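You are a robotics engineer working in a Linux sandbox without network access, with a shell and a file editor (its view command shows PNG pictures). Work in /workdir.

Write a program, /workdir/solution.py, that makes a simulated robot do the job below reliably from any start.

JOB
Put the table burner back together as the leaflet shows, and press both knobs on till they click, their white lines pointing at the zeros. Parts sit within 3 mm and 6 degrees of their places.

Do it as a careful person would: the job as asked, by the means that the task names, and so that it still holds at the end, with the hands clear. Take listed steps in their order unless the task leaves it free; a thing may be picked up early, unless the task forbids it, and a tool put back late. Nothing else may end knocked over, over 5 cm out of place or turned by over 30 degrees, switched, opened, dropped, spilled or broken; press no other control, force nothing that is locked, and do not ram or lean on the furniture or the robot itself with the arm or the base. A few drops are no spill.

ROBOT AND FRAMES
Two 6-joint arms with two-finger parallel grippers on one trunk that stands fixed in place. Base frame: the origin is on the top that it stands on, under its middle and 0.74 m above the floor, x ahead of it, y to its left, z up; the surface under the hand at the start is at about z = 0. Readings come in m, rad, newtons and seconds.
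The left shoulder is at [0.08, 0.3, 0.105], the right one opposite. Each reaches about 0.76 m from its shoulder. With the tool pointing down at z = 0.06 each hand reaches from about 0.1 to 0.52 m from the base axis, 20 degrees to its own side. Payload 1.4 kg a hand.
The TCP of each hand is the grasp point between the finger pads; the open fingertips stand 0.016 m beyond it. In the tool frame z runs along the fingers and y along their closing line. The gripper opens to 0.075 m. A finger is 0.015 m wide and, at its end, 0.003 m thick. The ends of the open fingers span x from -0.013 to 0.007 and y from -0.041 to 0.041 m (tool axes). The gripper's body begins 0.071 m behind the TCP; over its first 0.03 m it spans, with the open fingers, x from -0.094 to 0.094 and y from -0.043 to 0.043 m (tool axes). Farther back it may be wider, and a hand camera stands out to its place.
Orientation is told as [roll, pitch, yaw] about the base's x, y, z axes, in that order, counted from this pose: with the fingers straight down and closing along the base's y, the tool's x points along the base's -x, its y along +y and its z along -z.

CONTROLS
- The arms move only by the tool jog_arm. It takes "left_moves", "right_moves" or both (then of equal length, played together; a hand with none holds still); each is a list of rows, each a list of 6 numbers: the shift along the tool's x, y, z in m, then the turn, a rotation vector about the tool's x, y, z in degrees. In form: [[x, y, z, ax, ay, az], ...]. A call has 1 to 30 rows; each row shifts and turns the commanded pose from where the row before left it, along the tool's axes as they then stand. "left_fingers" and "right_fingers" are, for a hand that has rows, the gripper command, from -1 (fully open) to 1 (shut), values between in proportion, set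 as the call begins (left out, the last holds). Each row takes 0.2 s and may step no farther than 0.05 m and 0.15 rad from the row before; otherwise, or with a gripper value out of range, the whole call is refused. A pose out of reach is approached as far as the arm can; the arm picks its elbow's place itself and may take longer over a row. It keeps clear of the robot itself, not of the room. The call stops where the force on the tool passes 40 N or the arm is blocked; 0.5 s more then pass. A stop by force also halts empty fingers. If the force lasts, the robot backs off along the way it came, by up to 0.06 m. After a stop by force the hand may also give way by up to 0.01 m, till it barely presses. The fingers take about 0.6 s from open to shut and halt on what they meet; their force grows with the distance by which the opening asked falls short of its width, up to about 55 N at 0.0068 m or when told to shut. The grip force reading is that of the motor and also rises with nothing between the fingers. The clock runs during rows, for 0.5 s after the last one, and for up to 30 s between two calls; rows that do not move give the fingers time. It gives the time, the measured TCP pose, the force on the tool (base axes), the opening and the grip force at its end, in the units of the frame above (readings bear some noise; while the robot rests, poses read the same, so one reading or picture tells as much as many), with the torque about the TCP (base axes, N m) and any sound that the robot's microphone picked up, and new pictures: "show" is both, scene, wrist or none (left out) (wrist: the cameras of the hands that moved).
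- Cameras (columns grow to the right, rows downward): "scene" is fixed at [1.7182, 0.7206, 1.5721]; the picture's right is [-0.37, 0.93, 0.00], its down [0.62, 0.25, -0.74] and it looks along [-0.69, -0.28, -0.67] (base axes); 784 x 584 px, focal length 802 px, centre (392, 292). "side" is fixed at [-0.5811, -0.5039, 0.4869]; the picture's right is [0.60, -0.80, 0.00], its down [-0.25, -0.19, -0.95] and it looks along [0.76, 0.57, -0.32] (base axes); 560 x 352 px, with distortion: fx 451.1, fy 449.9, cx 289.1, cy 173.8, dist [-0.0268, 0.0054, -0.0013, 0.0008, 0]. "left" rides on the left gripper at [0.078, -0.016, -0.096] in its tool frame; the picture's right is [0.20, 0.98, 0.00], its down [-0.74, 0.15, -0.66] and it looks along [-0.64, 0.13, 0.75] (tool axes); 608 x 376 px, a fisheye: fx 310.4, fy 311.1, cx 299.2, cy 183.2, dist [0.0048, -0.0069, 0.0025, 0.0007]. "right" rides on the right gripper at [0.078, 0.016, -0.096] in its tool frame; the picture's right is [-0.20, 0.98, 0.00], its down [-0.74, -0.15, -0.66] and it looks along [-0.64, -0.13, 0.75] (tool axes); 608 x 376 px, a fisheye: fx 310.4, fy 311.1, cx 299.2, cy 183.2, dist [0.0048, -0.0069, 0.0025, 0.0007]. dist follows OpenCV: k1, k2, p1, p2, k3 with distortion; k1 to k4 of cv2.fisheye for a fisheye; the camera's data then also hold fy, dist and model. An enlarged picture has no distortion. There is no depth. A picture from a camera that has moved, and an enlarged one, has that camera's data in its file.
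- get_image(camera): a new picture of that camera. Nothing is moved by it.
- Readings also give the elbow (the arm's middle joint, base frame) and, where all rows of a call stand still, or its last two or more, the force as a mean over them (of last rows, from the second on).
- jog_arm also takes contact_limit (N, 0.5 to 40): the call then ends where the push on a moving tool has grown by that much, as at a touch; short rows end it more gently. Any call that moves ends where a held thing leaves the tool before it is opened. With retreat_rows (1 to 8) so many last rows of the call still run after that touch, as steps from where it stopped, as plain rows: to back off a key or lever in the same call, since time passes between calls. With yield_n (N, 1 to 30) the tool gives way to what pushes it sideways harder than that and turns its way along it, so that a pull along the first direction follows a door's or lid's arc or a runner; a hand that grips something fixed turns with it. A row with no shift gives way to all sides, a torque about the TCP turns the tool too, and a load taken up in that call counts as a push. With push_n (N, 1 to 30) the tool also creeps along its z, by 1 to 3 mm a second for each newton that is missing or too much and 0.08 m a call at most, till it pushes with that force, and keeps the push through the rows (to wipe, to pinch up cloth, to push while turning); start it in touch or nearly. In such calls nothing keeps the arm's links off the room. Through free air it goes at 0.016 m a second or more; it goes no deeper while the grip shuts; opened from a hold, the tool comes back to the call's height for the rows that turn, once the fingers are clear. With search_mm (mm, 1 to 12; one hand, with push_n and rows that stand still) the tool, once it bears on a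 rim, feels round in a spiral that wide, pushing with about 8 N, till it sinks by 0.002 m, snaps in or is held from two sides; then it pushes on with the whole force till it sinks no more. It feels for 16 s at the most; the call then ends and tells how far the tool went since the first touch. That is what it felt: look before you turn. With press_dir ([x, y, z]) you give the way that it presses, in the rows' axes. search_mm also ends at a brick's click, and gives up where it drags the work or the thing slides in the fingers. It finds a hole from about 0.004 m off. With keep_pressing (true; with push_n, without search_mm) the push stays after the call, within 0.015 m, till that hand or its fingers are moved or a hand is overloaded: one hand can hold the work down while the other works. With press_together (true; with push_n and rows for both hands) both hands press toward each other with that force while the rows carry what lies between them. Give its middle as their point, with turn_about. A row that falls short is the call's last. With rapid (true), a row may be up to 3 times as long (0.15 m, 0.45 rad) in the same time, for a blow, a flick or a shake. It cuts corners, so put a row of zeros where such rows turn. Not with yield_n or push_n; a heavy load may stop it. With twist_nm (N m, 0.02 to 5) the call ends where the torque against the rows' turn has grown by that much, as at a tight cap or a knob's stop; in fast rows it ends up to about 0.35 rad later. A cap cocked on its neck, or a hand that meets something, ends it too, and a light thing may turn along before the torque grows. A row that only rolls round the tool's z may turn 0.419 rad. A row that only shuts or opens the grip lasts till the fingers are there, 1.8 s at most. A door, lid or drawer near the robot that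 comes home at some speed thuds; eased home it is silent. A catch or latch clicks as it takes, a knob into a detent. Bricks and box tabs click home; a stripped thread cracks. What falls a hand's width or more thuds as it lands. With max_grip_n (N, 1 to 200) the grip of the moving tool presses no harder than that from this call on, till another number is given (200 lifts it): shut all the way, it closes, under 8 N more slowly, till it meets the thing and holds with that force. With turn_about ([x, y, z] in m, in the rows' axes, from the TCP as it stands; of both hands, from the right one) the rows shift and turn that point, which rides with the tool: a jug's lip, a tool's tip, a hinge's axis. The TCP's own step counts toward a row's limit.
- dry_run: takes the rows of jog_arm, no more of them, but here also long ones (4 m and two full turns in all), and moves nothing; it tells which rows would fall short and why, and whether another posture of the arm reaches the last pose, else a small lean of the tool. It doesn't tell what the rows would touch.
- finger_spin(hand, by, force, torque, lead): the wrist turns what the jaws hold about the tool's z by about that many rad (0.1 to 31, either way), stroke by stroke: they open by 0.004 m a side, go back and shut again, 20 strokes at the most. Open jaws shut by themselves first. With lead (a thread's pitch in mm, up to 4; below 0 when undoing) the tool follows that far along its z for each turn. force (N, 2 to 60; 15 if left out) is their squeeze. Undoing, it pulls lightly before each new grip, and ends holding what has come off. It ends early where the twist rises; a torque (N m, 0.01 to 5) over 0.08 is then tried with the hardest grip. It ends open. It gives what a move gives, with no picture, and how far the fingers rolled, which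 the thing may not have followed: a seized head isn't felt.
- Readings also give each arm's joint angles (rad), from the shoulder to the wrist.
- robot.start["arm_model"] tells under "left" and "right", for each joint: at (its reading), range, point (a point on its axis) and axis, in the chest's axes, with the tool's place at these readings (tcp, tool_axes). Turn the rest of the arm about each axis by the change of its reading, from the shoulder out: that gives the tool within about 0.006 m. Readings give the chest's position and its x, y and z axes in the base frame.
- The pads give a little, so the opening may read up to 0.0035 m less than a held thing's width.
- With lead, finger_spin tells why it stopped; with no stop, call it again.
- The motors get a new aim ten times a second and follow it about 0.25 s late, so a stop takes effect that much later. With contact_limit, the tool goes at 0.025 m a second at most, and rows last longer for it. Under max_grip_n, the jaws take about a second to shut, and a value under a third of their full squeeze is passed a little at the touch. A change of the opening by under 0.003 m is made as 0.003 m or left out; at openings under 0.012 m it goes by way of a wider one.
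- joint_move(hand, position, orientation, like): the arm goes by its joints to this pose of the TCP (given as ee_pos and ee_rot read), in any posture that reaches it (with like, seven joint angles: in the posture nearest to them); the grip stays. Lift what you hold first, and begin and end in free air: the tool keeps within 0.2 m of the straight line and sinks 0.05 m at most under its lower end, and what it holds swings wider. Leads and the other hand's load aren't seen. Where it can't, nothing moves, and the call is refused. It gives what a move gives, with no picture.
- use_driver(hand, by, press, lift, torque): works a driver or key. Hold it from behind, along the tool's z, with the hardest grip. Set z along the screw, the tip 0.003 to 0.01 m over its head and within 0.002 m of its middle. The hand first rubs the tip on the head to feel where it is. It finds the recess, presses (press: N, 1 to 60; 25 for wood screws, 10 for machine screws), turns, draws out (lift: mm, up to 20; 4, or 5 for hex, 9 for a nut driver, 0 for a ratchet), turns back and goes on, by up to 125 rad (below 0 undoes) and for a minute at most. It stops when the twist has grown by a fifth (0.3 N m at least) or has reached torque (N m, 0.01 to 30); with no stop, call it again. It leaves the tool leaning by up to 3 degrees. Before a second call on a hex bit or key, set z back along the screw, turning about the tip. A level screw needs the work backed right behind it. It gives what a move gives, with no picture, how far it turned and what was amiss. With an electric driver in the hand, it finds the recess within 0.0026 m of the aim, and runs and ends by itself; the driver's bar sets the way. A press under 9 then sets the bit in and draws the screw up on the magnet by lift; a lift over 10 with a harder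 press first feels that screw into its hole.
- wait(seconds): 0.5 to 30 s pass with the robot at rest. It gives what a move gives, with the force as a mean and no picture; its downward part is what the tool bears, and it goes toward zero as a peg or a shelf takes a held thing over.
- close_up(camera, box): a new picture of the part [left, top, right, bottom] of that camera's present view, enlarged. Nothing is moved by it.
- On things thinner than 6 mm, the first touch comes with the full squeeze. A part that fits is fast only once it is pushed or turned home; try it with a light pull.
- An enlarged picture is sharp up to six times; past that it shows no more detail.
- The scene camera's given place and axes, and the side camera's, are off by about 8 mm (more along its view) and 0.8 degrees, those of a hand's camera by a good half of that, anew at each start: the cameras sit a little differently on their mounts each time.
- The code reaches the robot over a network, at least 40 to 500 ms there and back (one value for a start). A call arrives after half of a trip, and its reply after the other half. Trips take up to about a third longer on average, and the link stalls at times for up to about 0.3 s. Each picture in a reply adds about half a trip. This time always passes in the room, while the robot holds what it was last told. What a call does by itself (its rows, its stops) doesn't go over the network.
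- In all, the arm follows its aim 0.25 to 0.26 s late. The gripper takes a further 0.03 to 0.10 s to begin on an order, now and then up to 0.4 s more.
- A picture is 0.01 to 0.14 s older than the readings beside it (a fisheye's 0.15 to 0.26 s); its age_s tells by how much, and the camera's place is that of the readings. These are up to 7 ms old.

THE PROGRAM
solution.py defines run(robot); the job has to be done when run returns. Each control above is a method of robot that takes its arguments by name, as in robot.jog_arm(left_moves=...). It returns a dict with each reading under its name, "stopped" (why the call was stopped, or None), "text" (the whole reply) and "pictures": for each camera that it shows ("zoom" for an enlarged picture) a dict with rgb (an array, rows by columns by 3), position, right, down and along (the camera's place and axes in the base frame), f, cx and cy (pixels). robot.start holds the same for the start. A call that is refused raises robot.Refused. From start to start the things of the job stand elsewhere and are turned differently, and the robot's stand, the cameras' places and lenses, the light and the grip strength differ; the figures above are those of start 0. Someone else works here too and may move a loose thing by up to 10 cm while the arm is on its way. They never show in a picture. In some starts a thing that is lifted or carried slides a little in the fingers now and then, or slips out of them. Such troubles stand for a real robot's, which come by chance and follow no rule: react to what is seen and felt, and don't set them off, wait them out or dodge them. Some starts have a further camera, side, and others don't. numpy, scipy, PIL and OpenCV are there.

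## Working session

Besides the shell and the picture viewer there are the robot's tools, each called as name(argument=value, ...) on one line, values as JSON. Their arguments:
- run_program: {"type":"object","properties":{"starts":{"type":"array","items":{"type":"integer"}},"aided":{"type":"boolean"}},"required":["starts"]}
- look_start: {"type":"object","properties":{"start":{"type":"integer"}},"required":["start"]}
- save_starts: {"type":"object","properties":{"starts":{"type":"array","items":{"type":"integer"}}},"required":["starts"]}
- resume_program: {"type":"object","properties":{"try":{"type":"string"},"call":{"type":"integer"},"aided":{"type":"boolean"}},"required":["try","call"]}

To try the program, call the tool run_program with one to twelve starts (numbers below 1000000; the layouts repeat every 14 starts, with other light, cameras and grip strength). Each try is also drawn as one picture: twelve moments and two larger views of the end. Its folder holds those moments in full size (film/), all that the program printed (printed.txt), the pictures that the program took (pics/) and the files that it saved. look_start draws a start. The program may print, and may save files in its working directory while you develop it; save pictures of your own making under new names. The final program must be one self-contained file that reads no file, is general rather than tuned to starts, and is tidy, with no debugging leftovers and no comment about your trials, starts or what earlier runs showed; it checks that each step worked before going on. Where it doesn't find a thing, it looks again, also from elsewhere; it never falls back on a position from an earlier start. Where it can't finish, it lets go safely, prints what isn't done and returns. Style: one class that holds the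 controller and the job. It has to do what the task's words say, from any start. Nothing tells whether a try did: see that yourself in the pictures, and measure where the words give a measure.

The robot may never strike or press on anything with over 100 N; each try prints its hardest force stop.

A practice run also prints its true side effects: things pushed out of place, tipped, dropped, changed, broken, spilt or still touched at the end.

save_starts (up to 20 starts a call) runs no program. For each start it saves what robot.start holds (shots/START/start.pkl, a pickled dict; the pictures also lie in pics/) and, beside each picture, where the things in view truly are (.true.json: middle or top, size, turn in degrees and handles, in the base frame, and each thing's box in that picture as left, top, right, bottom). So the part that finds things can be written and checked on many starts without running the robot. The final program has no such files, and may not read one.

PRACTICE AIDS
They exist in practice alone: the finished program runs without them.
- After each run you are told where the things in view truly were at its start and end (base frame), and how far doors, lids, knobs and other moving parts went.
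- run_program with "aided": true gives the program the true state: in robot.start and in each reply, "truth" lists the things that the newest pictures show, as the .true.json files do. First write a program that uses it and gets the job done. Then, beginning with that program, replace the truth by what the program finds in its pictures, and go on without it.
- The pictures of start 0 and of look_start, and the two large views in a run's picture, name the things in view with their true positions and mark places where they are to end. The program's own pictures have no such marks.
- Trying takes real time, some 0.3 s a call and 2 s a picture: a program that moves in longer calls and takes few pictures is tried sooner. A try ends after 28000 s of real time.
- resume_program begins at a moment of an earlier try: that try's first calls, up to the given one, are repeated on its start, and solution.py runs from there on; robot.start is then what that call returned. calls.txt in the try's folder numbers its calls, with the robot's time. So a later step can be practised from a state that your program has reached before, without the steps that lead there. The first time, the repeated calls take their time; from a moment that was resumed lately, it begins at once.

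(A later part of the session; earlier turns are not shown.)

run_program(starts=[0,1,3,5,6,7,9,13], aided=true)

```text
start 0: the program ran to its end; ended at 886 s after 459 calls; force stops 0; side effects: none; picture: runs/010_start0/film.png
truly, at the start (base frame, m): table burner middle [0.29, 0.1, 0.033], turned -60.0 degrees; drip ring middle [0.241, 0.541, 0.011], turned -98.0 degrees; large burner body middle [0.413, 0.388, 0.022], turned -98.0 degrees; large flame crown middle [0.333, -0.173, 0.012], turned -89.0 degrees; large burner cap middle [0.247, 0.412, 0.011], turned -98.0 degrees; pan support middle [0.396, 0.514, 0.031], turned -98.0 degrees; drip ring middle [0.229, -0.302, 0.011], turned -89.0 degrees; small burner body middle [0.418, -0.171, 0.022], turned -89.0 degrees; small flame crown middle [0.329, 0.4, 0.012], turned -98.0 degrees; small burner cap middle [0.25, -0.174, 0.011], turned -89.0 degrees; pan support middle [0.385, -0.294, 0.031], turned -89.0 degrees; gas knob middle [0.184, 0.444, 0.016], turned -63.0 degrees; gas knob middle [0.184, -0.198, 0.016], turned -124.0 degrees; right burner tray middle [0.31, -0.248, 0.007], turned -89.0 degrees; left burner tray middle [0.315, 0.478, 0.007], turned -98.0 degrees; burner leaflet middle [0.595, 0.1, 0.133], turned -90.0 degrees
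truly, at the end (base frame, m): table burner middle [0.29, 0.1, 0.033], turned -60.0 degrees; drip ring middle [0.275, 0.181, 0.057], turned -18.0 degrees; large burner body middle [0.276, 0.181, 0.052], turned 156.0 degrees; large flame crown middle [0.275, 0.18, 0.073], turned -33.0 degrees; large burner cap middle [0.275, 0.181, 0.082], turned -38.0 degrees; pan support middle [0.276, 0.182, 0.071], turned 120.0 degrees; drip ring middle [0.352, 0.047, 0.057], turned -62.0 degrees; small burner body middle [0.353, 0.045, 0.052], turned -104.0 degrees; small flame crown middle [0.352, 0.046, 0.073], turned 22.0 degrees; small burner cap middle [0.353, 0.046, 0.082], turned -44.0 degrees; pan support middle [0.354, 0.046, 0.071], turned -60.0 degrees; gas knob middle [0.182, 0.128, 0.065], turned -59.0 degrees; gas knob middle [0.259, -0.007, 0.065], turned -59.0 degrees; left burner tray middle [0.315, 0.478, 0.007], turned -98.0 degrees; red staff t-shirt middle [0.138, -0.537, 0.044], its own corners (two of the hem, then the upper outer ends) [[0.129, -0.443, 0.005], [0.157, -0.547, 0.002], [0.008, -0.456, 0.012], [0.197, -0.467, 0.001]], the middle of its top edge [0.105, -0.648, 0.005], 12% lying open; right burner tray middle [0.31, -0.248, 0.007], turned -89.0 degrees
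183 Setback: the small burner body isn't where it was seen before.

start 1: the program ran to its end; ended at 446 s after 277 calls; force stops 22, the hardest at 63 N; side effects: burner grid small is still touched; picture: runs/010_start1/film.png
truly, at the start (base frame, m): table burner middle [0.309, 0.059, 0.033], turned -165.0 degrees; drip ring middle [0.269, 0.406, 0.011], turned -88.0 degrees; large burner body middle [0.466, 0.287, 0.022], turned -88.0 degrees; large flame crown middle [0.41, -0.247, 0.012], turned -86.0 degrees; large burner cap middle [0.298, 0.28, 0.011], turned -88.0 degrees; pan support middle [0.426, 0.408, 0.031], turned -88.0 degrees; drip ring middle [0.313, -0.382, 0.011], turned -86.0 degrees; small burner body middle [0.494, -0.24, 0.022], turned -86.0 degrees; small flame crown middle [0.381, 0.284, 0.012], turned -88.0 degrees; small burner cap middle [0.327, -0.253, 0.011], turned -86.0 degrees; pan support middle [0.469, -0.365, 0.031], turned -86.0 degrees; gas knob middle [0.231, 0.3, 0.016], turned -53.0 degrees; gas knob middle [0.144, -0.249, 0.012], turned 127.0 degrees; right burner tray middle [0.391, -0.324, 0.007], turned -86.0 degrees; left burner tray middle [0.353, 0.357, 0.007], turned -88.0 degrees; burner leaflet middle [0.645, 0.05, 0.133], turned -90.0 degrees
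truly, at the end (base frame, m): table burner middle [0.309, 0.059, 0.033], turned -165.0 degrees; drip ring middle [0.392, 0.054, 0.057], turned -165.0 degrees; large burner body middle [0.392, 0.052, 0.052], turned -119.0 degrees; large flame crown middle [0.476, -0.289, 0.012], turned -87.0 degrees; large burner cap middle [0.299, 0.28, 0.011], turned -88.0 degrees; pan support middle [0.426, 0.408, 0.031], turned -88.0 degrees; drip ring middle [0.239, 0.012, 0.057], turned -46.0 degrees; small burner body middle [0.241, 0.012, 0.052], turned -26.0 degrees; small flame crown middle [0.381, 0.284, 0.012], turned -88.0 degrees; small burner cap middle [0.329, -0.255, 0.011], turned -86.0 degrees; pan support middle [0.471, -0.367, 0.031], turned -86.0 degrees; gas knob middle [0.231, 0.3, 0.016], turned -53.0 degrees; gas knob middle [0.144, -0.249, 0.012], turned 127.0 degrees; right burner tray middle [0.393, -0.326, 0.007], turned -86.0 degrees; left burner tray middle [0.353, 0.357, 0.007], turned -88.0 degrees; burner leaflet middle [0.645, 0.05, 0.133], turned -90.0 degrees
172 Setback: the large flame crown isn't where it was seen before.
187 Setback: the fingers met something over the large flame crown.
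196 Setback: the fingers met something over the large flame crown.
205 Setback: the fingers met something over the large flame crown.
214 Setback: the fingers met something over the large flame crown.
223 Setback: the fingers met something over the large flame crown.
232 Setback: the fingers met something over the large flame crown.
241 Setback: the fingers met something over the large flame crown.
250 Setback: the fingers met something over the large flame crown.
259 Setback: the fingers met something over the large flame crown.
268 Setback: the fingers met something over the large flame crown.
277 Setback: the fingers met something over the large flame crown.
Traceback (most recent call last):
  File "solution.py", line 1344, in run
    try: job.work()
         ~~~~~~~~^^
  File "solution.py", line 1322, in work
    self.fit(kind)
    ~~~~~~~~^^^^^^
  File "solution.py", line 1314, in fit
    raise RuntimeError(f"a {kind.name} couldn't be fitted")
RuntimeError: a large flame crown couldn't be fitted

start 3: the program ran to its end; ended at 329 s after 200 calls; force stops 0; side effects: burner tray left is still touched; picture: runs/010_start3/film.png
truly, at the start (base frame, m): table burner middle [0.363, 0.137, 0.033], turned -179.0 degrees; drip ring middle [0.269, 0.478, 0.011], turned -86.0 degrees; large burner body middle [0.469, 0.364, 0.022], turned -86.0 degrees; large flame crown middle [0.39, -0.195, 0.012], turned -92.0 degrees; large burner cap middle [0.301, 0.353, 0.011], turned -86.0 degrees; pan support middle [0.426, 0.484, 0.031], turned -86.0 degrees; drip ring middle [0.279, -0.319, 0.011], turned -92.0 degrees; small burner body middle [0.475, -0.198, 0.022], turned -92.0 degrees; small flame crown middle [0.384, 0.359, 0.012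], turned -86.0 degrees; small burner cap middle [0.307, -0.193, 0.011], turned -92.0 degrees; pan support middle [0.437, -0.319, 0.031], turned -92.0 degrees; gas knob middle [0.233, 0.371, 0.016], turned -51.0 degrees; gas knob middle [0.248, -0.206, 0.016], turned -116.0 degrees; right burner tray middle [0.363, -0.27, 0.007], turned -92.0 degrees; left burner tray middle [0.354, 0.432, 0.007], turned -86.0 degrees; burner leaflet middle [0.645, 0.1, 0.133], turned -90.0 degrees
truly, at the end (base frame, m): table burner middle [0.363, 0.137, 0.033], turned -179.0 degrees; drip ring middle [0.252, 0.456, 0.011], turned -76.0 degrees; large burner body middle [0.469, 0.364, 0.022], turned -86.0 degrees; large flame crown middle [0.39, -0.195, 0.012], turned -92.0 degrees; large burner cap middle [0.301, 0.353, 0.011], turned -86.0 degrees; pan support middle [0.426, 0.484, 0.031], turned -86.0 degrees; drip ring middle [0.279, -0.319, 0.011], turned -92.0 degrees; small burner body middle [0.475, -0.198, 0.022], turned -92.0 degrees; small flame crown middle [0.384, 0.358, 0.012], turned -86.0 degrees; small burner cap middle [0.307, -0.193, 0.011], turned -92.0 degrees; pan support middle [0.437, -0.319, 0.031], turned -92.0 degrees; gas knob middle [0.233, 0.371, 0.016], turned -51.0 degrees; gas knob middle [0.248, -0.206, 0.016], turned -116.0 degrees; red staff t-shirt middle [0.188, -0.537, 0.044], its own corners (two of the hem, then the upper outer ends) [[0.179, -0.443, 0.005], [0.207, -0.547, 0.002], [0.058, -0.456, 0.012], [0.247, -0.467, 0.001]], the middle of its top edge [0.155, -0.648, 0.005], 12% lying open; left burner tray middle [0.354, 0.432, 0.007], turned -86.0 degrees; right burner tray middle [0.363, -0.27, 0.007], turned -92.0 degrees
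76 Setback: the drip ring isn't where it was seen before.
96 Setback: the drip ring can't be made out in the hand.
115 Setback: the drip ring slipped out of the left hand.
127 Setback: the fingers met something over the drip ring.
136 Setback: the fingers met something over the drip ring.
145 Setback: the fingers met something over the drip ring.
154 Setback: the fingers met something over the drip ring.
163 Setback: the fingers met something over the drip ring.
172 Setback: the fingers met something over the drip ring.
181 Setback: the fingers met something over the drip ring.
190 Setback: the fingers met something over the drip ring.
200 Setback: the fingers met something over the drip ring.
Traceback (most recent call last):
  File "solution.py", line 1344, in run
    try: job.work()
         ~~~~~~~~^^
  File "solution.py", line 1322, in work
    self.fit(kind)
    ~~~~~~~~^^^^^^
  File "solution.py", line 1314, in fit
    raise RuntimeError(f"a {kind.name} couldn't be fitted")
RuntimeError: a drip ring couldn't be fitted

start 5: the program ran to its end; ended at 537 s after 376 calls; force stops 1, the hardest at 41 N; side effects: none; picture: runs/010_start5/film.png
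truly, at the start (base frame, m): table burner middle [0.321, 0.044, 0.033], turned -130.0 degrees; drip ring middle [0.246, 0.455, 0.011], turned -86.0 degrees; large burner body middle [0.447, 0.342, 0.022], turned -86.0 degrees; large flame crown middle [0.385, -0.226, 0.012], turned -90.0 degrees; large burner cap middle [0.279, 0.33, 0.011], turned -86.0 degrees; pan support middle [0.403, 0.461, 0.031], turned -86.0 degrees; drip ring middle [0.277, -0.352, 0.011], turned -90.0 degrees; small burner body middle [0.47, -0.226, 0.022], turned -90.0 degrees; small flame crown middle [0.362, 0.336, 0.012], turned -86.0 degrees; small burner cap middle [0.302, -0.225, 0.011], turned -90.0 degrees; pan support middle [0.434, -0.348, 0.031], turned -90.0 degrees; gas knob middle [0.211, 0.348, 0.016], turned -51.0 degrees; gas knob middle [0.242, -0.268, 0.016], turned -171.0 degrees; right burner tray middle [0.359, -0.3, 0.007], turned -90.0 degrees; left burner tray middle [0.332, 0.409, 0.007], turned -86.0 degrees; burner leaflet middle [0.645, 0.028, 0.133], turned -90.0 degrees
truly, at the end (base frame, m): table burner middle [0.321, 0.044, 0.033], turned -130.0 degrees; drip ring middle [0.392, 0.085, 0.057], turned 109.0 degrees; large burner body middle [0.393, 0.086, 0.052], turned -126.0 degrees; large flame crown middle [0.393, 0.085, 0.073], turned -10.0 degrees; large burner cap middle [0.393, 0.085, 0.082], turned -66.0 degrees; pan support middle [0.393, 0.084, 0.071], turned -130.0 degrees; drip ring middle [0.291, -0.033, 0.057], turned -105.0 degrees; small burner body middle [0.292, -0.033, 0.052], turned -55.0 degrees; small flame crown middle [0.292, -0.032, 0.073], turned -141.0 degrees; small burner cap middle [0.292, -0.033, 0.082], turned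 -55.0 degrees; pan support middle [0.292, -0.034, 0.071], turned -40.0 degrees; gas knob middle [0.31, 0.155, 0.065], turned -129.0 degrees; gas knob middle [0.21, 0.036, 0.065], turned -131.0 degrees; red staff t-shirt middle [0.188, -0.587, 0.044], its own corners (two of the hem, then the upper outer ends) [[0.179, -0.493, 0.005], [0.207, -0.597, 0.002], [0.058, -0.506, 0.012], [0.247, -0.517, 0.001]], the middle of its top edge [0.155, -0.698, 0.005], 12% lying open; left burner tray middle [0.332, 0.409, 0.007], turned -86.0 degrees; right burner tray middle [0.359, -0.3, 0.007], turned -90.0 degrees

start 6: the program ran to its end; ended at 700 s after 386 calls; force stops 0; side effects: none; picture: runs/010_start6/film.png
truly, at the start (base frame, m): table burner middle [0.288, 0.021, 0.033], turned 21.0 degrees; drip ring middle [0.269, 0.41, 0.011], turned -87.0 degrees; large burner body middle [0.467, 0.293, 0.022], turned -87.0 degrees; large flame crown middle [0.401, -0.256, 0.012], turned -95.0 degrees; large burner cap middle [0.299, 0.285, 0.011], turned -87.0 degrees; pan support middle [0.427, 0.413, 0.031], turned -87.0 degrees; drip ring middle [0.283, -0.372, 0.011], turned -95.0 degrees; small burner body middle [0.486, -0.264, 0.022], turned -95.0 degrees; small flame crown middle [0.382, 0.289, 0.012], turned -87.0 degrees; small burner cap middle [0.319, -0.248, 0.011], turned -95.0 degrees; pan support middle [0.44, -0.382, 0.031], turned -95.0 degrees; gas knob middle [0.231, 0.304, 0.016], turned -52.0 degrees; gas knob middle [0.239, -0.251, 0.016], turned -126.0 degrees; right burner tray middle [0.369, -0.328, 0.007], turned -95.0 degrees; left burner tray middle [0.354, 0.362, 0.007], turned -87.0 degrees; burner leaflet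 middle [0.645, 0.05, 0.133], turned -90.0 degrees
truly, at the end (base frame, m): table burner middle [0.288, 0.021, 0.033], turned 21.0 degrees; drip ring middle [0.352, 0.074, 0.057], turned -113.0 degrees; large burner body middle [0.206, 0.019, 0.052], turned -156.0 degrees; large flame crown middle [0.205, 0.019, 0.073], turned -31.0 degrees; large burner cap middle [0.205, 0.019, 0.082], turned 9.0 degrees; pan support middle [0.351, 0.076, 0.071], turned -159.0 degrees; drip ring middle [0.204, 0.021, 0.057], turned -70.0 degrees; small burner body middle [0.352, 0.075, 0.052], turned -30.0 degrees; small flame crown middle [0.353, 0.076, 0.073], turned -142.0 degrees; small burner cap middle [0.353, 0.075, 0.082], turned -29.0 degrees; pan support middle [0.205, 0.02, 0.071], turned 21.0 degrees; gas knob middle [0.389, -0.026, 0.065], turned 20.0 degrees; gas knob middle [0.243, -0.081, 0.065], turned 19.0 degrees; red staff t-shirt middle [0.188, -0.587, 0.044], its own corners (two of the hem, then the upper outer ends) [[0.179, -0.493, 0.005], [0.207, -0.597, 0.002], [0.058, -0.506, 0.012], [0.247, -0.517, 0.001]], the middle of its top edge [0.155, -0.698, 0.005], 12% lying open; left burner tray middle [0.354, 0.362, 0.007], turned -87.0 degrees; right burner tray middle [0.37, -0.328, 0.007], turned -95.0 degrees
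68 Setback: the drip ring isn't where it was seen before.
309 Setback: the pan support slipped out of the right hand.

start 7: the program ran to its end; ended at 629 s after 332 calls; force stops 0; side effects: none; picture: runs/010_start7/film.png
truly, at the start (base frame, m): table burner middle [0.295, -0.06, 0.033], turned -140.0 degrees; drip ring middle [0.265, 0.409, 0.011], turned -102.0 degrees; large burner body middle [0.426, 0.245, 0.022], turned -102.0 degrees; large flame crown middle [0.4, -0.32, 0.012], turned -90.0 degrees; large burner cap middle [0.262, 0.28, 0.011], turned -102.0 degrees; pan support middle [0.417, 0.371, 0.031], turned -102.0 degrees; drip ring middle [0.293, -0.447, 0.011], turned -90.0 degrees; small burner body middle [0.485, -0.32, 0.022], turned -90.0 degrees; small flame crown middle [0.343, 0.262, 0.012], turned -102.0 degrees; small burner cap middle [0.317, -0.32, 0.011], turned -90.0 degrees; pan support middle [0.45, -0.442, 0.031], turned -90.0 degrees; gas knob middle [0.201, 0.316, 0.016], turned -67.0 degrees; gas knob middle [0.171, -0.373, 0.012], turned 41.0 degrees; left burner tray middle [0.334, 0.341, 0.007], turned -102.0 degrees; right burner tray middle [0.375, -0.395, 0.007], turned -90.0 degrees; burner leaflet middle [0.645, -0.05, 0.133], turned -90.0 degrees
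truly, at the end (base frame, m): table burner middle [0.295, -0.06, 0.033], turned -140.0 degrees; drip ring middle [0.373, -0.033, 0.057], turned -132.0 degrees; large burner body middle [0.374, -0.032, 0.052], turned 58.0 degrees; large flame crown middle [0.374, -0.031, 0.073], turned 145.0 degrees; large burner cap middle [0.374, -0.032, 0.082], turned -78.0 degrees; pan support middle [0.417, 0.371, 0.031], turned -102.0 degrees; drip ring middle [0.254, -0.13, 0.057], turned 26.0 degrees; small burner body middle [0.253, -0.132, 0.052], turned -96.0 degrees; small flame crown middle [0.252, -0.132, 0.073], turned 161.0 degrees; small burner cap middle [0.253, -0.132, 0.082], turned -53.0 degrees; pan support middle [0.356, -0.177, 0.052], turned 6.0 degrees; gas knob middle [0.201, 0.316, 0.016], turned -67.0 degrees; gas knob middle [0.171, -0.373, 0.012], turned 41.0 degrees; right burner tray middle [0.375, -0.395, 0.007], turned -90.0 degrees; left burner tray middle [0.334, 0.341, 0.007], turned -102.0 degrees; red staff t-shirt middle [0.188, -0.687, 0.044], its own corners (two of the hem, then the upper outer ends) [[0.179, -0.593, 0.005], [0.207, -0.697, 0.002], [0.058, -0.606, 0.012], [0.247, -0.617, 0.001]], the middle of its top edge [0.155, -0.798, 0.005], 12% lying open
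269 Setback: the pan support slipped out of the right hand.
332 Setback: a pan support wasn't found.
Traceback (most recent call last):
  File "solution.py", line 1344, in run
    try: job.work()
         ~~~~~~~~^^
  File "solution.py", line 1322, in work
    self.fit(kind)
    ~~~~~~~~^^^^^^
  File "solution.py", line 1314, in fit
    raise RuntimeError(f"a {kind.name} couldn't be fitted")
RuntimeError: a pan support couldn't be fitted

start 9: the program ran to its end; ended at 886 s after 510 calls; force stops 0; side effects: none; picture: runs/010_start9/film.png
truly, at the start (base frame, m): table burner middle [0.26, -0.15, 0.033], turned 81.0 degrees; drip ring middle [0.316, 0.303, 0.011], turned -99.0 degrees; large burner body middle [0.485, 0.147, 0.022], turned -99.0 degrees; large flame crown middle [0.4, -0.42, 0.012], turned -90.0 degrees; large burner cap middle [0.319, 0.174, 0.011], turned -99.0 degrees; pan support middle [0.47, 0.273, 0.031], turned -99.0 degrees; drip ring middle [0.293, -0.547, 0.011], turned -90.0 degrees; small burner body middle [0.485, -0.42, 0.022], turned -90.0 degrees; small flame crown middle [0.401, 0.161, 0.012], turned -99.0 degrees; small burner cap middle [0.317, -0.42, 0.011], turned -90.0 degrees; pan support middle [0.45, -0.542, 0.031], turned -90.0 degrees; gas knob middle [0.257, 0.208, 0.016], turned -64.0 degrees; gas knob middle [0.059, -0.459, 0.012], turned 36.0 degrees; left burner tray middle [0.389, 0.239, 0.007], turned -99.0 degrees; right burner tray middle [0.375, -0.495, 0.007], turned -90.0 degrees; burner leaflet middle [0.645, -0.15, 0.133], turned -90.0 degrees
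truly, at the end (base frame, m): table burner middle [0.26, -0.15, 0.033], turned 81.0 degrees; drip ring middle [0.244, -0.068, 0.057], turned -111.0 degrees; large burner body middle [0.221, -0.223, 0.052], turned -52.0 degrees; large flame crown middle [0.221, -0.223, 0.073], turned -75.0 degrees; large burner cap middle [0.221, -0.224, 0.082], turned -176.0 degrees; pan support middle [0.244, -0.068, 0.071], turned 171.0 degrees; drip ring middle [0.219, -0.222, 0.057], turned -173.0 degrees; small burner body middle [0.244, -0.069, 0.052], turned 125.0 degrees; small flame crown middle [0.245, -0.069, 0.073], turned -94.0 degrees; small burner cap middle [0.245, -0.069, 0.082], turned -174.0 degrees; pan support middle [0.22, -0.223, 0.071], turned -99.0 degrees; gas knob middle [0.351, -0.086, 0.065], turned 81.0 degrees; gas knob middle [0.327, -0.24, 0.065], turned 79.0 degrees; right burner tray middle [0.375, -0.495, 0.007], turned -90.0 degrees; left burner tray middle [0.389, 0.239, 0.007], turned -99.0 degrees; red staff t-shirt middle [0.188, -0.787, 0.044], its own corners (two of the hem, then the upper outer ends) [[0.179, -0.693, 0.005], [0.207, -0.797, 0.002], [0.058, -0.706, 0.012], [0.247, -0.717, 0.001]], the middle of its top edge [0.155, -0.898, 0.005], 12% lying open
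466 Setback: the knob didn't go home.

start 13: the program ran to its end; ended at 928 s after 519 calls; force stops 0; side effects: none; picture: runs/010_start13/film.png
truly, at the start (base frame, m): table burner middle [0.296, 0.051, 0.033], turned 166.0 degrees; drip ring middle [0.221, 0.47, 0.011], turned -90.0 degrees; large burner body middle [0.414, 0.344, 0.022], turned -90.0 degrees; large flame crown middle [0.339, -0.181, 0.012], turned -87.0 degrees; large burner cap middle [0.246, 0.343, 0.011], turned -90.0 degrees; pan support middle [0.378, 0.465, 0.031], turned -90.0 degrees; drip ring middle [0.238, -0.313, 0.011], turned -87.0 degrees; small burner body middle [0.424, -0.177, 0.022], turned -87.0 degrees; small flame crown middle [0.329, 0.343, 0.012], turned -90.0 degrees; small burner cap middle [0.256, -0.185, 0.011], turned -87.0 degrees; pan support middle [0.395, -0.3, 0.031], turned -87.0 degrees; gas knob middle [0.179, 0.366, 0.016], turned -55.0 degrees; gas knob middle [0.183, -0.199, 0.016], turned -144.0 degrees; right burner tray middle [0.318, -0.257, 0.007], turned -87.0 degrees; left burner tray middle [0.304, 0.418, 0.007], turned -90.0 degrees; burner leaflet middle [0.595, 0.1, 0.133], turned -90.0 degrees
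truly, at the end (base frame, m): table burner middle [0.296, 0.051, 0.033], turned 166.0 degrees; drip ring middle [0.364, 0.004, 0.057], turned -144.0 degrees; large burner body middle [0.365, 0.005, 0.052], turned -134.0 degrees; large flame crown middle [0.365, 0.005, 0.073], turned -115.0 degrees; large burner cap middle [0.365, 0.004, 0.082], turned 17.0 degrees; pan support middle [0.366, 0.005, 0.071], turned 166.0 degrees; drip ring middle [0.214, 0.043, 0.057], turned -37.0 degrees; small burner body middle [0.214, 0.043, 0.052], turned 125.0 degrees; small flame crown middle [0.215, 0.042, 0.073], turned -55.0 degrees; small burner cap middle [0.214, 0.042, 0.082], turned -55.0 degrees; pan support middle [0.215, 0.043, 0.071], turned -14.0 degrees; gas knob middle [0.392, 0.11, 0.065], turned 165.0 degrees; gas knob middle [0.183, -0.199, 0.016], turned -144.0 degrees; right burner tray middle [0.318, -0.257, 0.007], turned -87.0 degrees; left burner tray middle [0.304, 0.418, 0.007], turned -90.0 degrees; red staff t-shirt middle [0.138, -0.537, 0.044], its own corners (two of the hem, then the upper outer ends) [[0.129, -0.443, 0.005], [0.157, -0.547, 0.002], [0.008, -0.456, 0.012], [0.197, -0.467, 0.001]], the middle of its top edge [0.105, -0.648, 0.005], 12% lying open
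274 Setback: the small burner cap isn't where it was seen before.
316 Setback: the small burner cap didn't go home.
428 Setback: the knob isn't where it was seen before.
437 Setback: the knob isn't where it was seen before.
446 Setback: the knob isn't where it was seen before.
455 Setback: the knob isn't where it was seen before.
464 Setback: the knob isn't where it was seen before.
473 Setback: the knob isn't where it was seen before.
482 Setback: the knob isn't where it was seen before.
491 Setback: the knob isn't where it was seen before.
500 Setback: the knob isn't where it was seen before.
509 Setback: the knob isn't where it was seen before.
519 Setback: the knob isn't where it was seen before.
Traceback (most recent call last):
  File "solution.py", line 1344, in run
    try: job.work()
         ~~~~~~~~^^
  File "solution.py", line 1322, in work
    self.fit(kind)
    ~~~~~~~~^^^^^^
  File "solution.py", line 1314, in fit
    raise RuntimeError(f"a {kind.name} couldn't be fitted")
RuntimeError: a knob couldn't be fitted
```

```bash
cd /workdir; ls; cat build.sh; wc -l src/*.py
```

```text
build.sh
dev
pics
runs
shots
solution.py
src
start0
#!/bin/bash
cd /workdir && cat src/[a-y]*.py > dev/sol.py && cp dev/sol.py solution.py
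for f in "$@"; do cat "$f" >> solution.py; done
   85 src/a_geometry.py
   73 src/b_vision.py
  213 src/c_shapes.py
   84 src/d_fit.py
  174 src/e_find.py
  109 src/f_arm.py
  160 src/g_move.py
  177 src/h_sense.py
   86 src/i_plan.py
  163 src/j_work.py
 1324 total
```

```bash
cd /workdir; cat src/a_geometry.py src/b_vision.py src/c_shapes.py
```

```text
from itertools import combinations, permutations, product
from types import SimpleNamespace as Record

import cv2
import numpy as np
from scipy.optimize import least_squares
from scipy.spatial.transform import Rotation

MM = 0.001
DEG = np.pi / 180
UP = np.array([0.0, 0.0, 1.0])
TOOL_DOWN = np.diag([-1.0, 1.0, -1.0])


# ---------------------------------------------------------------- poses

def turn(vector):
    """Rotation matrix of a rotation vector."""
    return cv2.Rodrigues(np.asarray(vector, float))[0]


def turn_vector(matrix):
    return Rotation.from_matrix(matrix[:3, :3]).as_rotvec()


def pose(position=(0, 0, 0), axes=None):
    result = np.eye(4)
    result[:3, 3] = position
    if axes is not None:
        result[:3, :3] = axes
    return result


def level_pose(position, yaw=0.0):
    return pose(position, turn(UP * yaw))


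def inverse(frame):
    return pose(-frame[:3, :3].T @ frame[:3, 3], frame[:3, :3].T)


def carry(frame, points):
    """Points given in a frame, in that frame's parent."""
    return np.asarray(points, float) @ frame[:3, :3].T + frame[:3, 3]


def shifted(frame, shift):
    return pose(frame[:3, 3] + shift, frame[:3, :3])


def twist_pose(twist):
    return pose(twist[:3], turn(twist[3:]))


def pose_twist(frame):
    return np.r_[frame[:3, 3], turn_vector(frame)]


def yaw_of(frame):
    return np.arctan2(frame[1, 0] - frame[0, 1], frame[0, 0] + frame[1, 1])


def levelled(frame):
    return level_pose(frame[:3, 3], yaw_of(frame))


def tilt_of(frame):
    return np.arccos(np.clip(frame[2, 2], -1, 1))


def wrap(angle, period=2 * np.pi):
    return (angle + period / 2) % period - period / 2


def heading(angle):
    return np.array([np.cos(angle), np.sin(angle), 0.0])


def distance(frame, other):
    return np.linalg.norm(frame[:3, 3] - other[:3, 3])


def spread_of(shift, angle):
    """Standard errors of a twist, from mm and degrees: one number for all three axes or one for each."""
    return np.r_[np.ones(3) * shift * MM, np.ones(3) * angle * DEG]


# ---------------------------------------------------------------- pictures

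def make_view(picture):
    """A picture with its lens, its camera's pose as read, and log tones for edge finding."""
    axes = np.column_stack([picture["right"], picture["down"], picture["along"]])
    rgb = np.asarray(picture["rgb"])
    return Record(
        rgb=rgb,
        tone=np.log(cv2.GaussianBlur(rgb.astype(np.float32), (0, 0), 0.7) + 20),
        read=pose(picture["position"], Rotation.from_matrix(axes).as_matrix()),
        focal=np.array([picture["f"], picture.get("fy", picture["f"])]),
        centre=np.array([picture["cx"], picture["cy"]]) - 0.5,
        fisheye=np.asarray(picture["dist"]) if picture.get("model") == "fisheye" else None)


def project(view, points):
    """Pixels of points given in the camera's frame."""
    flat, depth = points[..., :2], points[..., 2:]
    if view.fisheye is None:
        return view.centre + view.focal * flat / np.maximum(depth, 1e-4)
    radius = np.linalg.norm(flat, axis=-1, keepdims=True) + 1e-12
    angle = np.minimum(np.arctan2(radius, depth), 1.6)
    bent = angle * np.polyval(np.r_[view.fisheye[::-1], 1], angle ** 2)
    return view.centre + view.focal * flat * bent / radius


def rays(view, pixels):
    """Directions, in the camera's frame, that pixels look along."""
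    flat = (np.asarray(pixels, float) - view.centre) / view.focal
    bent = np.linalg.norm(flat, axis=-1, keepdims=True) + 1e-12
    angle = np.arctan(bent)
    if view.fisheye is not None:
        angle = bent
        for _ in range(4):
            angle = bent / np.polyval(np.r_[view.fisheye[::-1], 1], angle ** 2)
    return np.concatenate([flat / bent * np.sin(angle), np.cos(angle)], axis=-1)


def inside(view, pixels, margin=3):
    size = np.array(view.rgb.shape[1::-1])
    return np.all((pixels > margin) & (pixels < size - 1 - margin), axis=-1)


def sample(image, pixels):
    """Interpolated values of an image at an array of pixels."""
    flat = pixels.reshape(-1, 2).astype(np.float32)
    padded = np.pad(flat, ((0, -len(flat) % 256 if len(flat) else 256), (0, 0))).reshape(-1, 256, 2)
    values = cv2.remap(image, padded, None, cv2.INTER_LINEAR, borderMode=cv2.BORDER_REPLICATE)
    return values.reshape(-1, *image.shape[2:])[:len(flat)].reshape(pixels.shape[:-1] + image.shape[2:])


def edge_normals(view, points, tangents):
    """Pixels of edge points, and the unit normals of the edges in the picture."""
    pixels = project(view, points)
    along = project(view, points + 1e-4 * tangents) - pixels
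    along /= np.linalg.norm(along, axis=-1, keepdims=True) + 1e-12
    return pixels, np.stack([-along[..., 1], along[..., 0]], axis=-1)


def edge_peaks(view, pixels, normals, reach):
    """Offsets (pixels) and strengths (0 to 1) of the picture's edges along each normal."""
    steps = np.arange(-reach - 3, reach + 4)
    line = pixels[:, None] + steps[:, None] * normals[:, None]
    aside = 1.5 * normals[:, None, ::-1] * [1, -1]
    profile = sum(sample(view.tone, line + k * aside) for k in (-1, 0, 1)) / 3
    slope = np.linalg.norm(profile[:, 2:] - profile[:, :-2], axis=-1)
    before, here, after = slope[:, 1:-3], slope[:, 2:-2], slope[:, 3:-1]
    crisp = np.maximum(here - 0.7 * np.minimum(slope[:, :-4], slope[:, 4:]) - 0.015, 0)
    strength = crisp / (crisp + 0.06) * ((here >= before) & (here > after))
    fraction = 0.5 * (after - before) / np.maximum(2 * here - before - after, 1e-6)
    return steps[3:-3] + np.clip(fraction, -0.5, 0.5), strength


# ---------------------------------------------------------------- shapes
# Given in mm about the middle of each thing's underside. An edge is a row of point, tangent and,
# for the outline of an upright cylinder, its signed radius. Solids hide edges and block paths.

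def circle(radius, z, x=0, y=0):
    angle = np.linspace(0, 2 * np.pi, int(14 + 1.5 * radius), endpoint=False)
    cos, sin, zero = np.cos(angle), np.sin(angle), 0 * angle
    return Record(edges=np.c_[x + radius * cos, y + radius * sin, z + zero, -sin, cos, zero, zero])


def line(start, end, step=3.0, limb=0):
    span = np.subtract(end, start)
    length = np.linalg.norm(span)
    count = max(2, int(length / step))
    points = start + span * (np.arange(count)[:, None] + 0.5) / count
    return Record(edges=np.c_[points, np.tile(np.r_[span / length, limb], (count, 1))])


def join(*pieces):
    widths = {"edges": 7, "tubes": 6, "boxes": 6}
    return Record(**{key: np.vstack([getattr(piece, key, np.zeros((0, width))) for piece in pieces])
                     for key, width in widths.items()})


def cylinder(radius, low, high, x=0, y=0, bore=-9):
    limbs = [line((x, y, low), (x, y, high), limb=sign * radius) for sign in (-1, 1)]
    return join(circle(radius, low, x, y), circle(radius, high, x, y), *limbs,
                Record(tubes=[[x, y, bore, radius, low, high]]))


def box(low, high, step=4.0):
    corners = np.array([low, high], float)
    sides = []
    for pick in np.ndindex(2, 2, 2):
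        for axis in np.flatnonzero(np.array(pick) == 0):
            start = corners[pick, (0, 1, 2)]
            sides.append(line(start, np.where(np.arange(3) == axis, high, start), step))
    return join(*sides, Record(boxes=[np.r_[corners.min(0), corners.max(0)]]))


def shape(*pieces):
    whole = join(*pieces)
    return Record(points=whole.edges[:, :3] * MM, tangents=whole.edges[:, 3:6],
                  limbs=whole.edges[:, 6] * MM, tubes=whole.tubes * MM, boxes=whole.boxes * MM,
                  extent=np.abs(whole.edges[:, :3]).max(0) * MM)


SIGNS = (-1, 1)
SOCKETS = {"large": (-78, 28), "small": (78, 28)}
SPINDLES = {"large": (-78, -80), "small": (78, -80)}
LEG_HOLES = [(x + 60 * a, y + 60 * b) for x, y in SOCKETS.values() for a in SIGNS for b in SIGNS]
BURNER_TOP = 50 * MM
TRAY_FLOOR = 4 * MM


def burner_shape():
    pieces = [Record(boxes=[[-160, -105, 0, 160, 105, 50]])]
    pieces += [line((-160, 104.8 * s, 50), (160, 104.8 * s, 50), 5) for s in SIGNS]
    pieces += [line((159.8 * s, -105, 50), (159.8 * s, 105, 50), 5) for s in SIGNS]
    pieces += [circle(4.8, 50, *hole) for hole in LEG_HOLES]
    for size, bore in (("large", 16), ("small", 12.5)):
        socket, spindle = SOCKETS[size], SPINDLES[size]
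        pieces += [cylinder(30, 50, 54.7, *socket, bore=bore), circle(bore, 54.7, *socket),
                   cylinder(9, 50, 53, *spindle), cylinder(3, 53, 64, *spindle)]
    return shape(*pieces)


def ring_shape():
    return shape(cylinder(53.5, 2, 13, bore=50.4), circle(50.4, 13), circle(31.3, 2.8),
                 Record(tubes=[[0, 0, 31.3, 51, 0, 2.8]]))


def body_shape(radius, stem):
    return shape(cylinder(radius, 22, 36, bore=radius - 5), cylinder(stem, 2, 22),
                 circle(radius - 4, 36), circle(radius - 5, 35),
                 Record(tubes=[[0, 0, -9, radius, 22, 30]]))


def crown_shape(radius):
    return shape(cylinder(radius, 5.5, 16.5, bore=radius - 9), circle(radius - 8, 16.5),
                 circle(radius - 9, 15.5), Record(tubes=[[0, 0, -9, radius - 8, 0, 10.5]]))


def cap_shape(radius):
    return shape(cylinder(radius, 5.5, 11.5), Record(tubes=[[0, 0, -9, radius - 10, 0, 6]]))


def support_shape():
    pieces = [cylinder(3.75, 4, 37.2, 60 * a, 60 * b) for a in SIGNS for b in SIGNS]
    pieces += [Record(tubes=[[60 * a, 60 * b, -9, 2.5, 0, 4]]) for a in SIGNS for b in SIGNS]
    for s in SIGNS:
        pieces += [box((-63.8, 60 * s - 3.8, 37.2), (63.8, 60 * s + 3.8, 46), 5),
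                   box((60 * s - 3.8, -63.8, 37.2), (60 * s + 3.8, 63.8, 46), 5),
                   box((36 * s, -3.5, 45), (63.8 * s, 3.5, 53.8)),
                   box((-3.5, 36 * s, 45), (3.5, 63.8 * s, 53.8))]
    return shape(*pieces)


def knob_shape():
    return shape(cylinder(17.35, 0, 8), box((-4.7, -16.6, 8), (4.7, 16.6, 24.7), 2),
                 *[line((1.35 * s, 4, 25.2), (1.35 * s, 17, 25.2), 1.2) for s in SIGNS])


# A finger's cross-sections in the tool frame, mm: z, near x, far x, inner y, outer y.
FINGER = np.array([[16, 3.2, -4.7, 0.2, 2.5], [14.5, 5.2, -7.1, 0.2, 2.8], [4, 5.1, -17.9, 0.3, 4.9],
                   [-6, 5.1, -25, 0.4, 6.2], [-22, 5, -39.5, 1.4, 11.8],
                   [-40, 4.9, -55.6, 2.5, 19.6], [-54, 4.8, -87.6, 3.4, 25.4]]) * MM


def finger_corners(opening):
    """Corners of both fingers in the tool frame: finger, section, corner, coordinate."""
    z, near, far, inner, outer = FINGER.T
    outline = ((near, inner), (near, outer), ((near + far) / 2, outer),
               (far, np.minimum(outer, inner + 3 * MM)), (far, inner))
    return np.array([np.stack([np.c_[x, sign * (opening / 2 + y), z] for x, y in outline], axis=1)
                     for sign in SIGNS])


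def grip_pose(side, yaw, lean, tip, contact):
    """Tool pose in a part's frame: pads centred at (0, side, contact), fingertips down to tip (mm)."""
    axes = turn([0, -lean, 0]) @ TOOL_DOWN
    depth = -(finger_corners(0)[0].reshape(-1, 3) @ axes[2]).min()
    height = tip * MM + depth
    back = (height - contact * MM) * np.tan(lean) + 3 * MM
    return level_pose((0, 0, 0), yaw) @ pose((-back, side * MM, height), axes)


def part_kind(name, model, tint, face, top, seat, depth, places, turns, holds):
    """One kind of part (lengths in mm).

    face: points on it that have its tint; top: height of its clearest outline; seat: height of its
    underside once it is in place; depth: how far it sinks in; turns: its order of symmetry;
    holds: ways to grip it, as side, yaw, width, fingertip height and contact height.
    """
    grips = [Record(pose=grip_pose(side, yaw * DEG, lean * DEG, tip, contact), width=width * MM,
                    opening=min(width + 15, 75) * MM, cost=(lean / 14) ** 2 + 0.8 * (width > holds[0][2]))
             for lean in (0, 6, 12, 17, 22, 26) for side, yaw, width, tip, contact in holds]
    feet = [(x + r * np.cos(a), y + r * np.sin(a), low) for x, y, _, r, low, _ in model.tubes
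            for a in np.arange(12) * np.pi / 6]
    radius = np.linalg.norm(model.points[:, :2], axis=1).max()
    return Record(name=name, shape=model, tint=tint, face=shape(face).points, top=top * MM,
                  depth=depth * MM, grips=grips, hull=np.vstack([model.points[::3], feet]),
                  radius=radius, height=model.extent[2],
                  seats=[pose(np.r_[place, seat] * MM) for place in places],
                  round=turns == ROUND, period=2 * np.pi / turns,
                  turns=[level_pose((0, 0, 0), 2 * np.pi * k / turns) for k in range(turns)])


ROUND = 24
BURNER = burner_shape()
RING = part_kind("drip ring", ring_shape(), "grey", circle(36, 3), 13, 50, 6.5, SOCKETS.values(), ROUND,
                 [(52 * s, 0, 3, 4.5, 9) for s in SIGNS])
BODIES = [part_kind(f"{size} burner body", body_shape(radius, stem), "grey", circle(radius - 2, 36), 36,
                    34.3, 22, [SOCKETS[size]], ROUND, [(0, 0, 2 * radius, 23.5, 30)])
          for size, radius, stem in (("large", 27, 15.5), ("small", 21, 12))]
CROWNS = [part_kind(f"{size} flame crown", crown_shape(radius), "yellow", circle(radius - 4, 16.5), 16.5,
                    64.8, 5.5, [SOCKETS[size]], ROUND, [(0, 0, 2 * radius, 5.5, 11)])
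          for size, radius in (("large", 29), ("small", 23))]
CAPS = [part_kind(f"{size} burner cap", cap_shape(radius), "grey", circle(radius - 8, 12.5), 11.5,
                  75.8, 5.5, [SOCKETS[size]], ROUND, [(0, 0, 2 * radius, 4, 8.5)])
        for size, radius in (("large", 29), ("small", 23))]
SUPPORT = part_kind("pan support", support_shape(), "grey",
                    join(*[line((-60, 60 * s, 46), (60, 60 * s, 46), 10) for s in SIGNS]), 46, 42, 8,
                    SOCKETS.values(), 4, [(50 * s, 0, 28, 45, 50) for s in SIGNS])
KNOB = part_kind("knob", knob_shape(), "red", circle(11, 8), 8, 53, 12, SPINDLES.values(), 1,
                 [(0, yaw, 10, 11, 18) for yaw in (90, 270)] + [(0, yaw, 34, 10, 18) for yaw in (0, 180)])
STEPS = [[RING], BODIES, CROWNS, CAPS, [SUPPORT], [KNOB]]
KINDS = [kind for step in STEPS for kind in step]


def blocked(solid, points, eye, skin=0.3 * MM):
    """Which lines of sight from the points to the eye, all in its frame, pass through a shape."""
    way = eye - points
    way = np.where(np.abs(way) < 1e-9, 1e-9, way)
    hit = np.zeros(len(points), bool)
    for corners in solid.boxes:
        ends = np.array([corners[:3] + skin - points, corners[3:] - skin - points]) / way
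        hit |= np.maximum(ends.min(0).max(1), 0) < np.minimum(ends.max(0).min(1), 1)
    for x, y, bore, radius, low, high in solid.tubes:
        ends = np.clip((np.array([[low + skin], [high - skin]]) - points[:, 2]) / way[:, 2], 0, 1)
        start, flat = points[:, :2] - (x, y), way[:, :2]
        nearest = np.clip(-(start * flat).sum(1) / (flat ** 2).sum(1), ends.min(0), ends.max(0))
        reach = np.linalg.norm(start + np.vstack([ends, nearest])[..., None] * flat, axis=-1)
        hit |= (ends[0] != ends[1]) & (reach[2] < radius - skin) & (reach.max(0) > bore + skin)
    return hit


def clearance(solid, points):
    """Distance of points, given in a shape's frame, from that shape."""
    beyond = np.maximum(solid.boxes[:, None, :3] - points, points - solid.boxes[:, None, 3:])
    x, y, bore, radius, low, high = solid.tubes.T[..., None]
    reach = np.hypot(points[:, 0] - x, points[:, 1] - y)
    across = np.maximum(np.maximum(reach - radius, bore - reach), 0)
    upward = np.maximum(np.maximum(low - points[:, 2], points[:, 2] - high), 0)
    return np.vstack([np.linalg.norm(np.maximum(beyond, 0), axis=-1), np.hypot(across, upward)]).min(0)


def finger_outlines(view, tool, opening):
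    """Convex patches, in pixels, that the fingers cover; tool is given in the camera's frame."""
    pixels = project(view, carry(tool, finger_corners(opening))).astype(np.float32)
    return [cv2.convexHull(finger[k:k + 2].reshape(-1, 2))[:, 0]
            for finger in pixels for k in range(len(FINGER) - 1)]


def hand_mask(view, tool, opening, margin=7):
    mask = np.zeros(view.rgb.shape[:2], np.uint8)
    palm = np.array([(x, y, z) for x in (-90, -40, 12) for y in range(-66, 67, 22) for z in (-53, -130)])
    patches = [cv2.convexHull(project(view, carry(tool, palm * MM)).astype(np.float32))[:, 0]]
    for patch in patches + finger_outlines(view, tool, opening):
        cv2.fillConvexPoly(mask, np.round(np.clip(patch, -9000, 9000)).astype(np.int32), 255)
    return cv2.dilate(mask, np.ones((2 * margin + 1, 2 * margin + 1), np.uint8))
```

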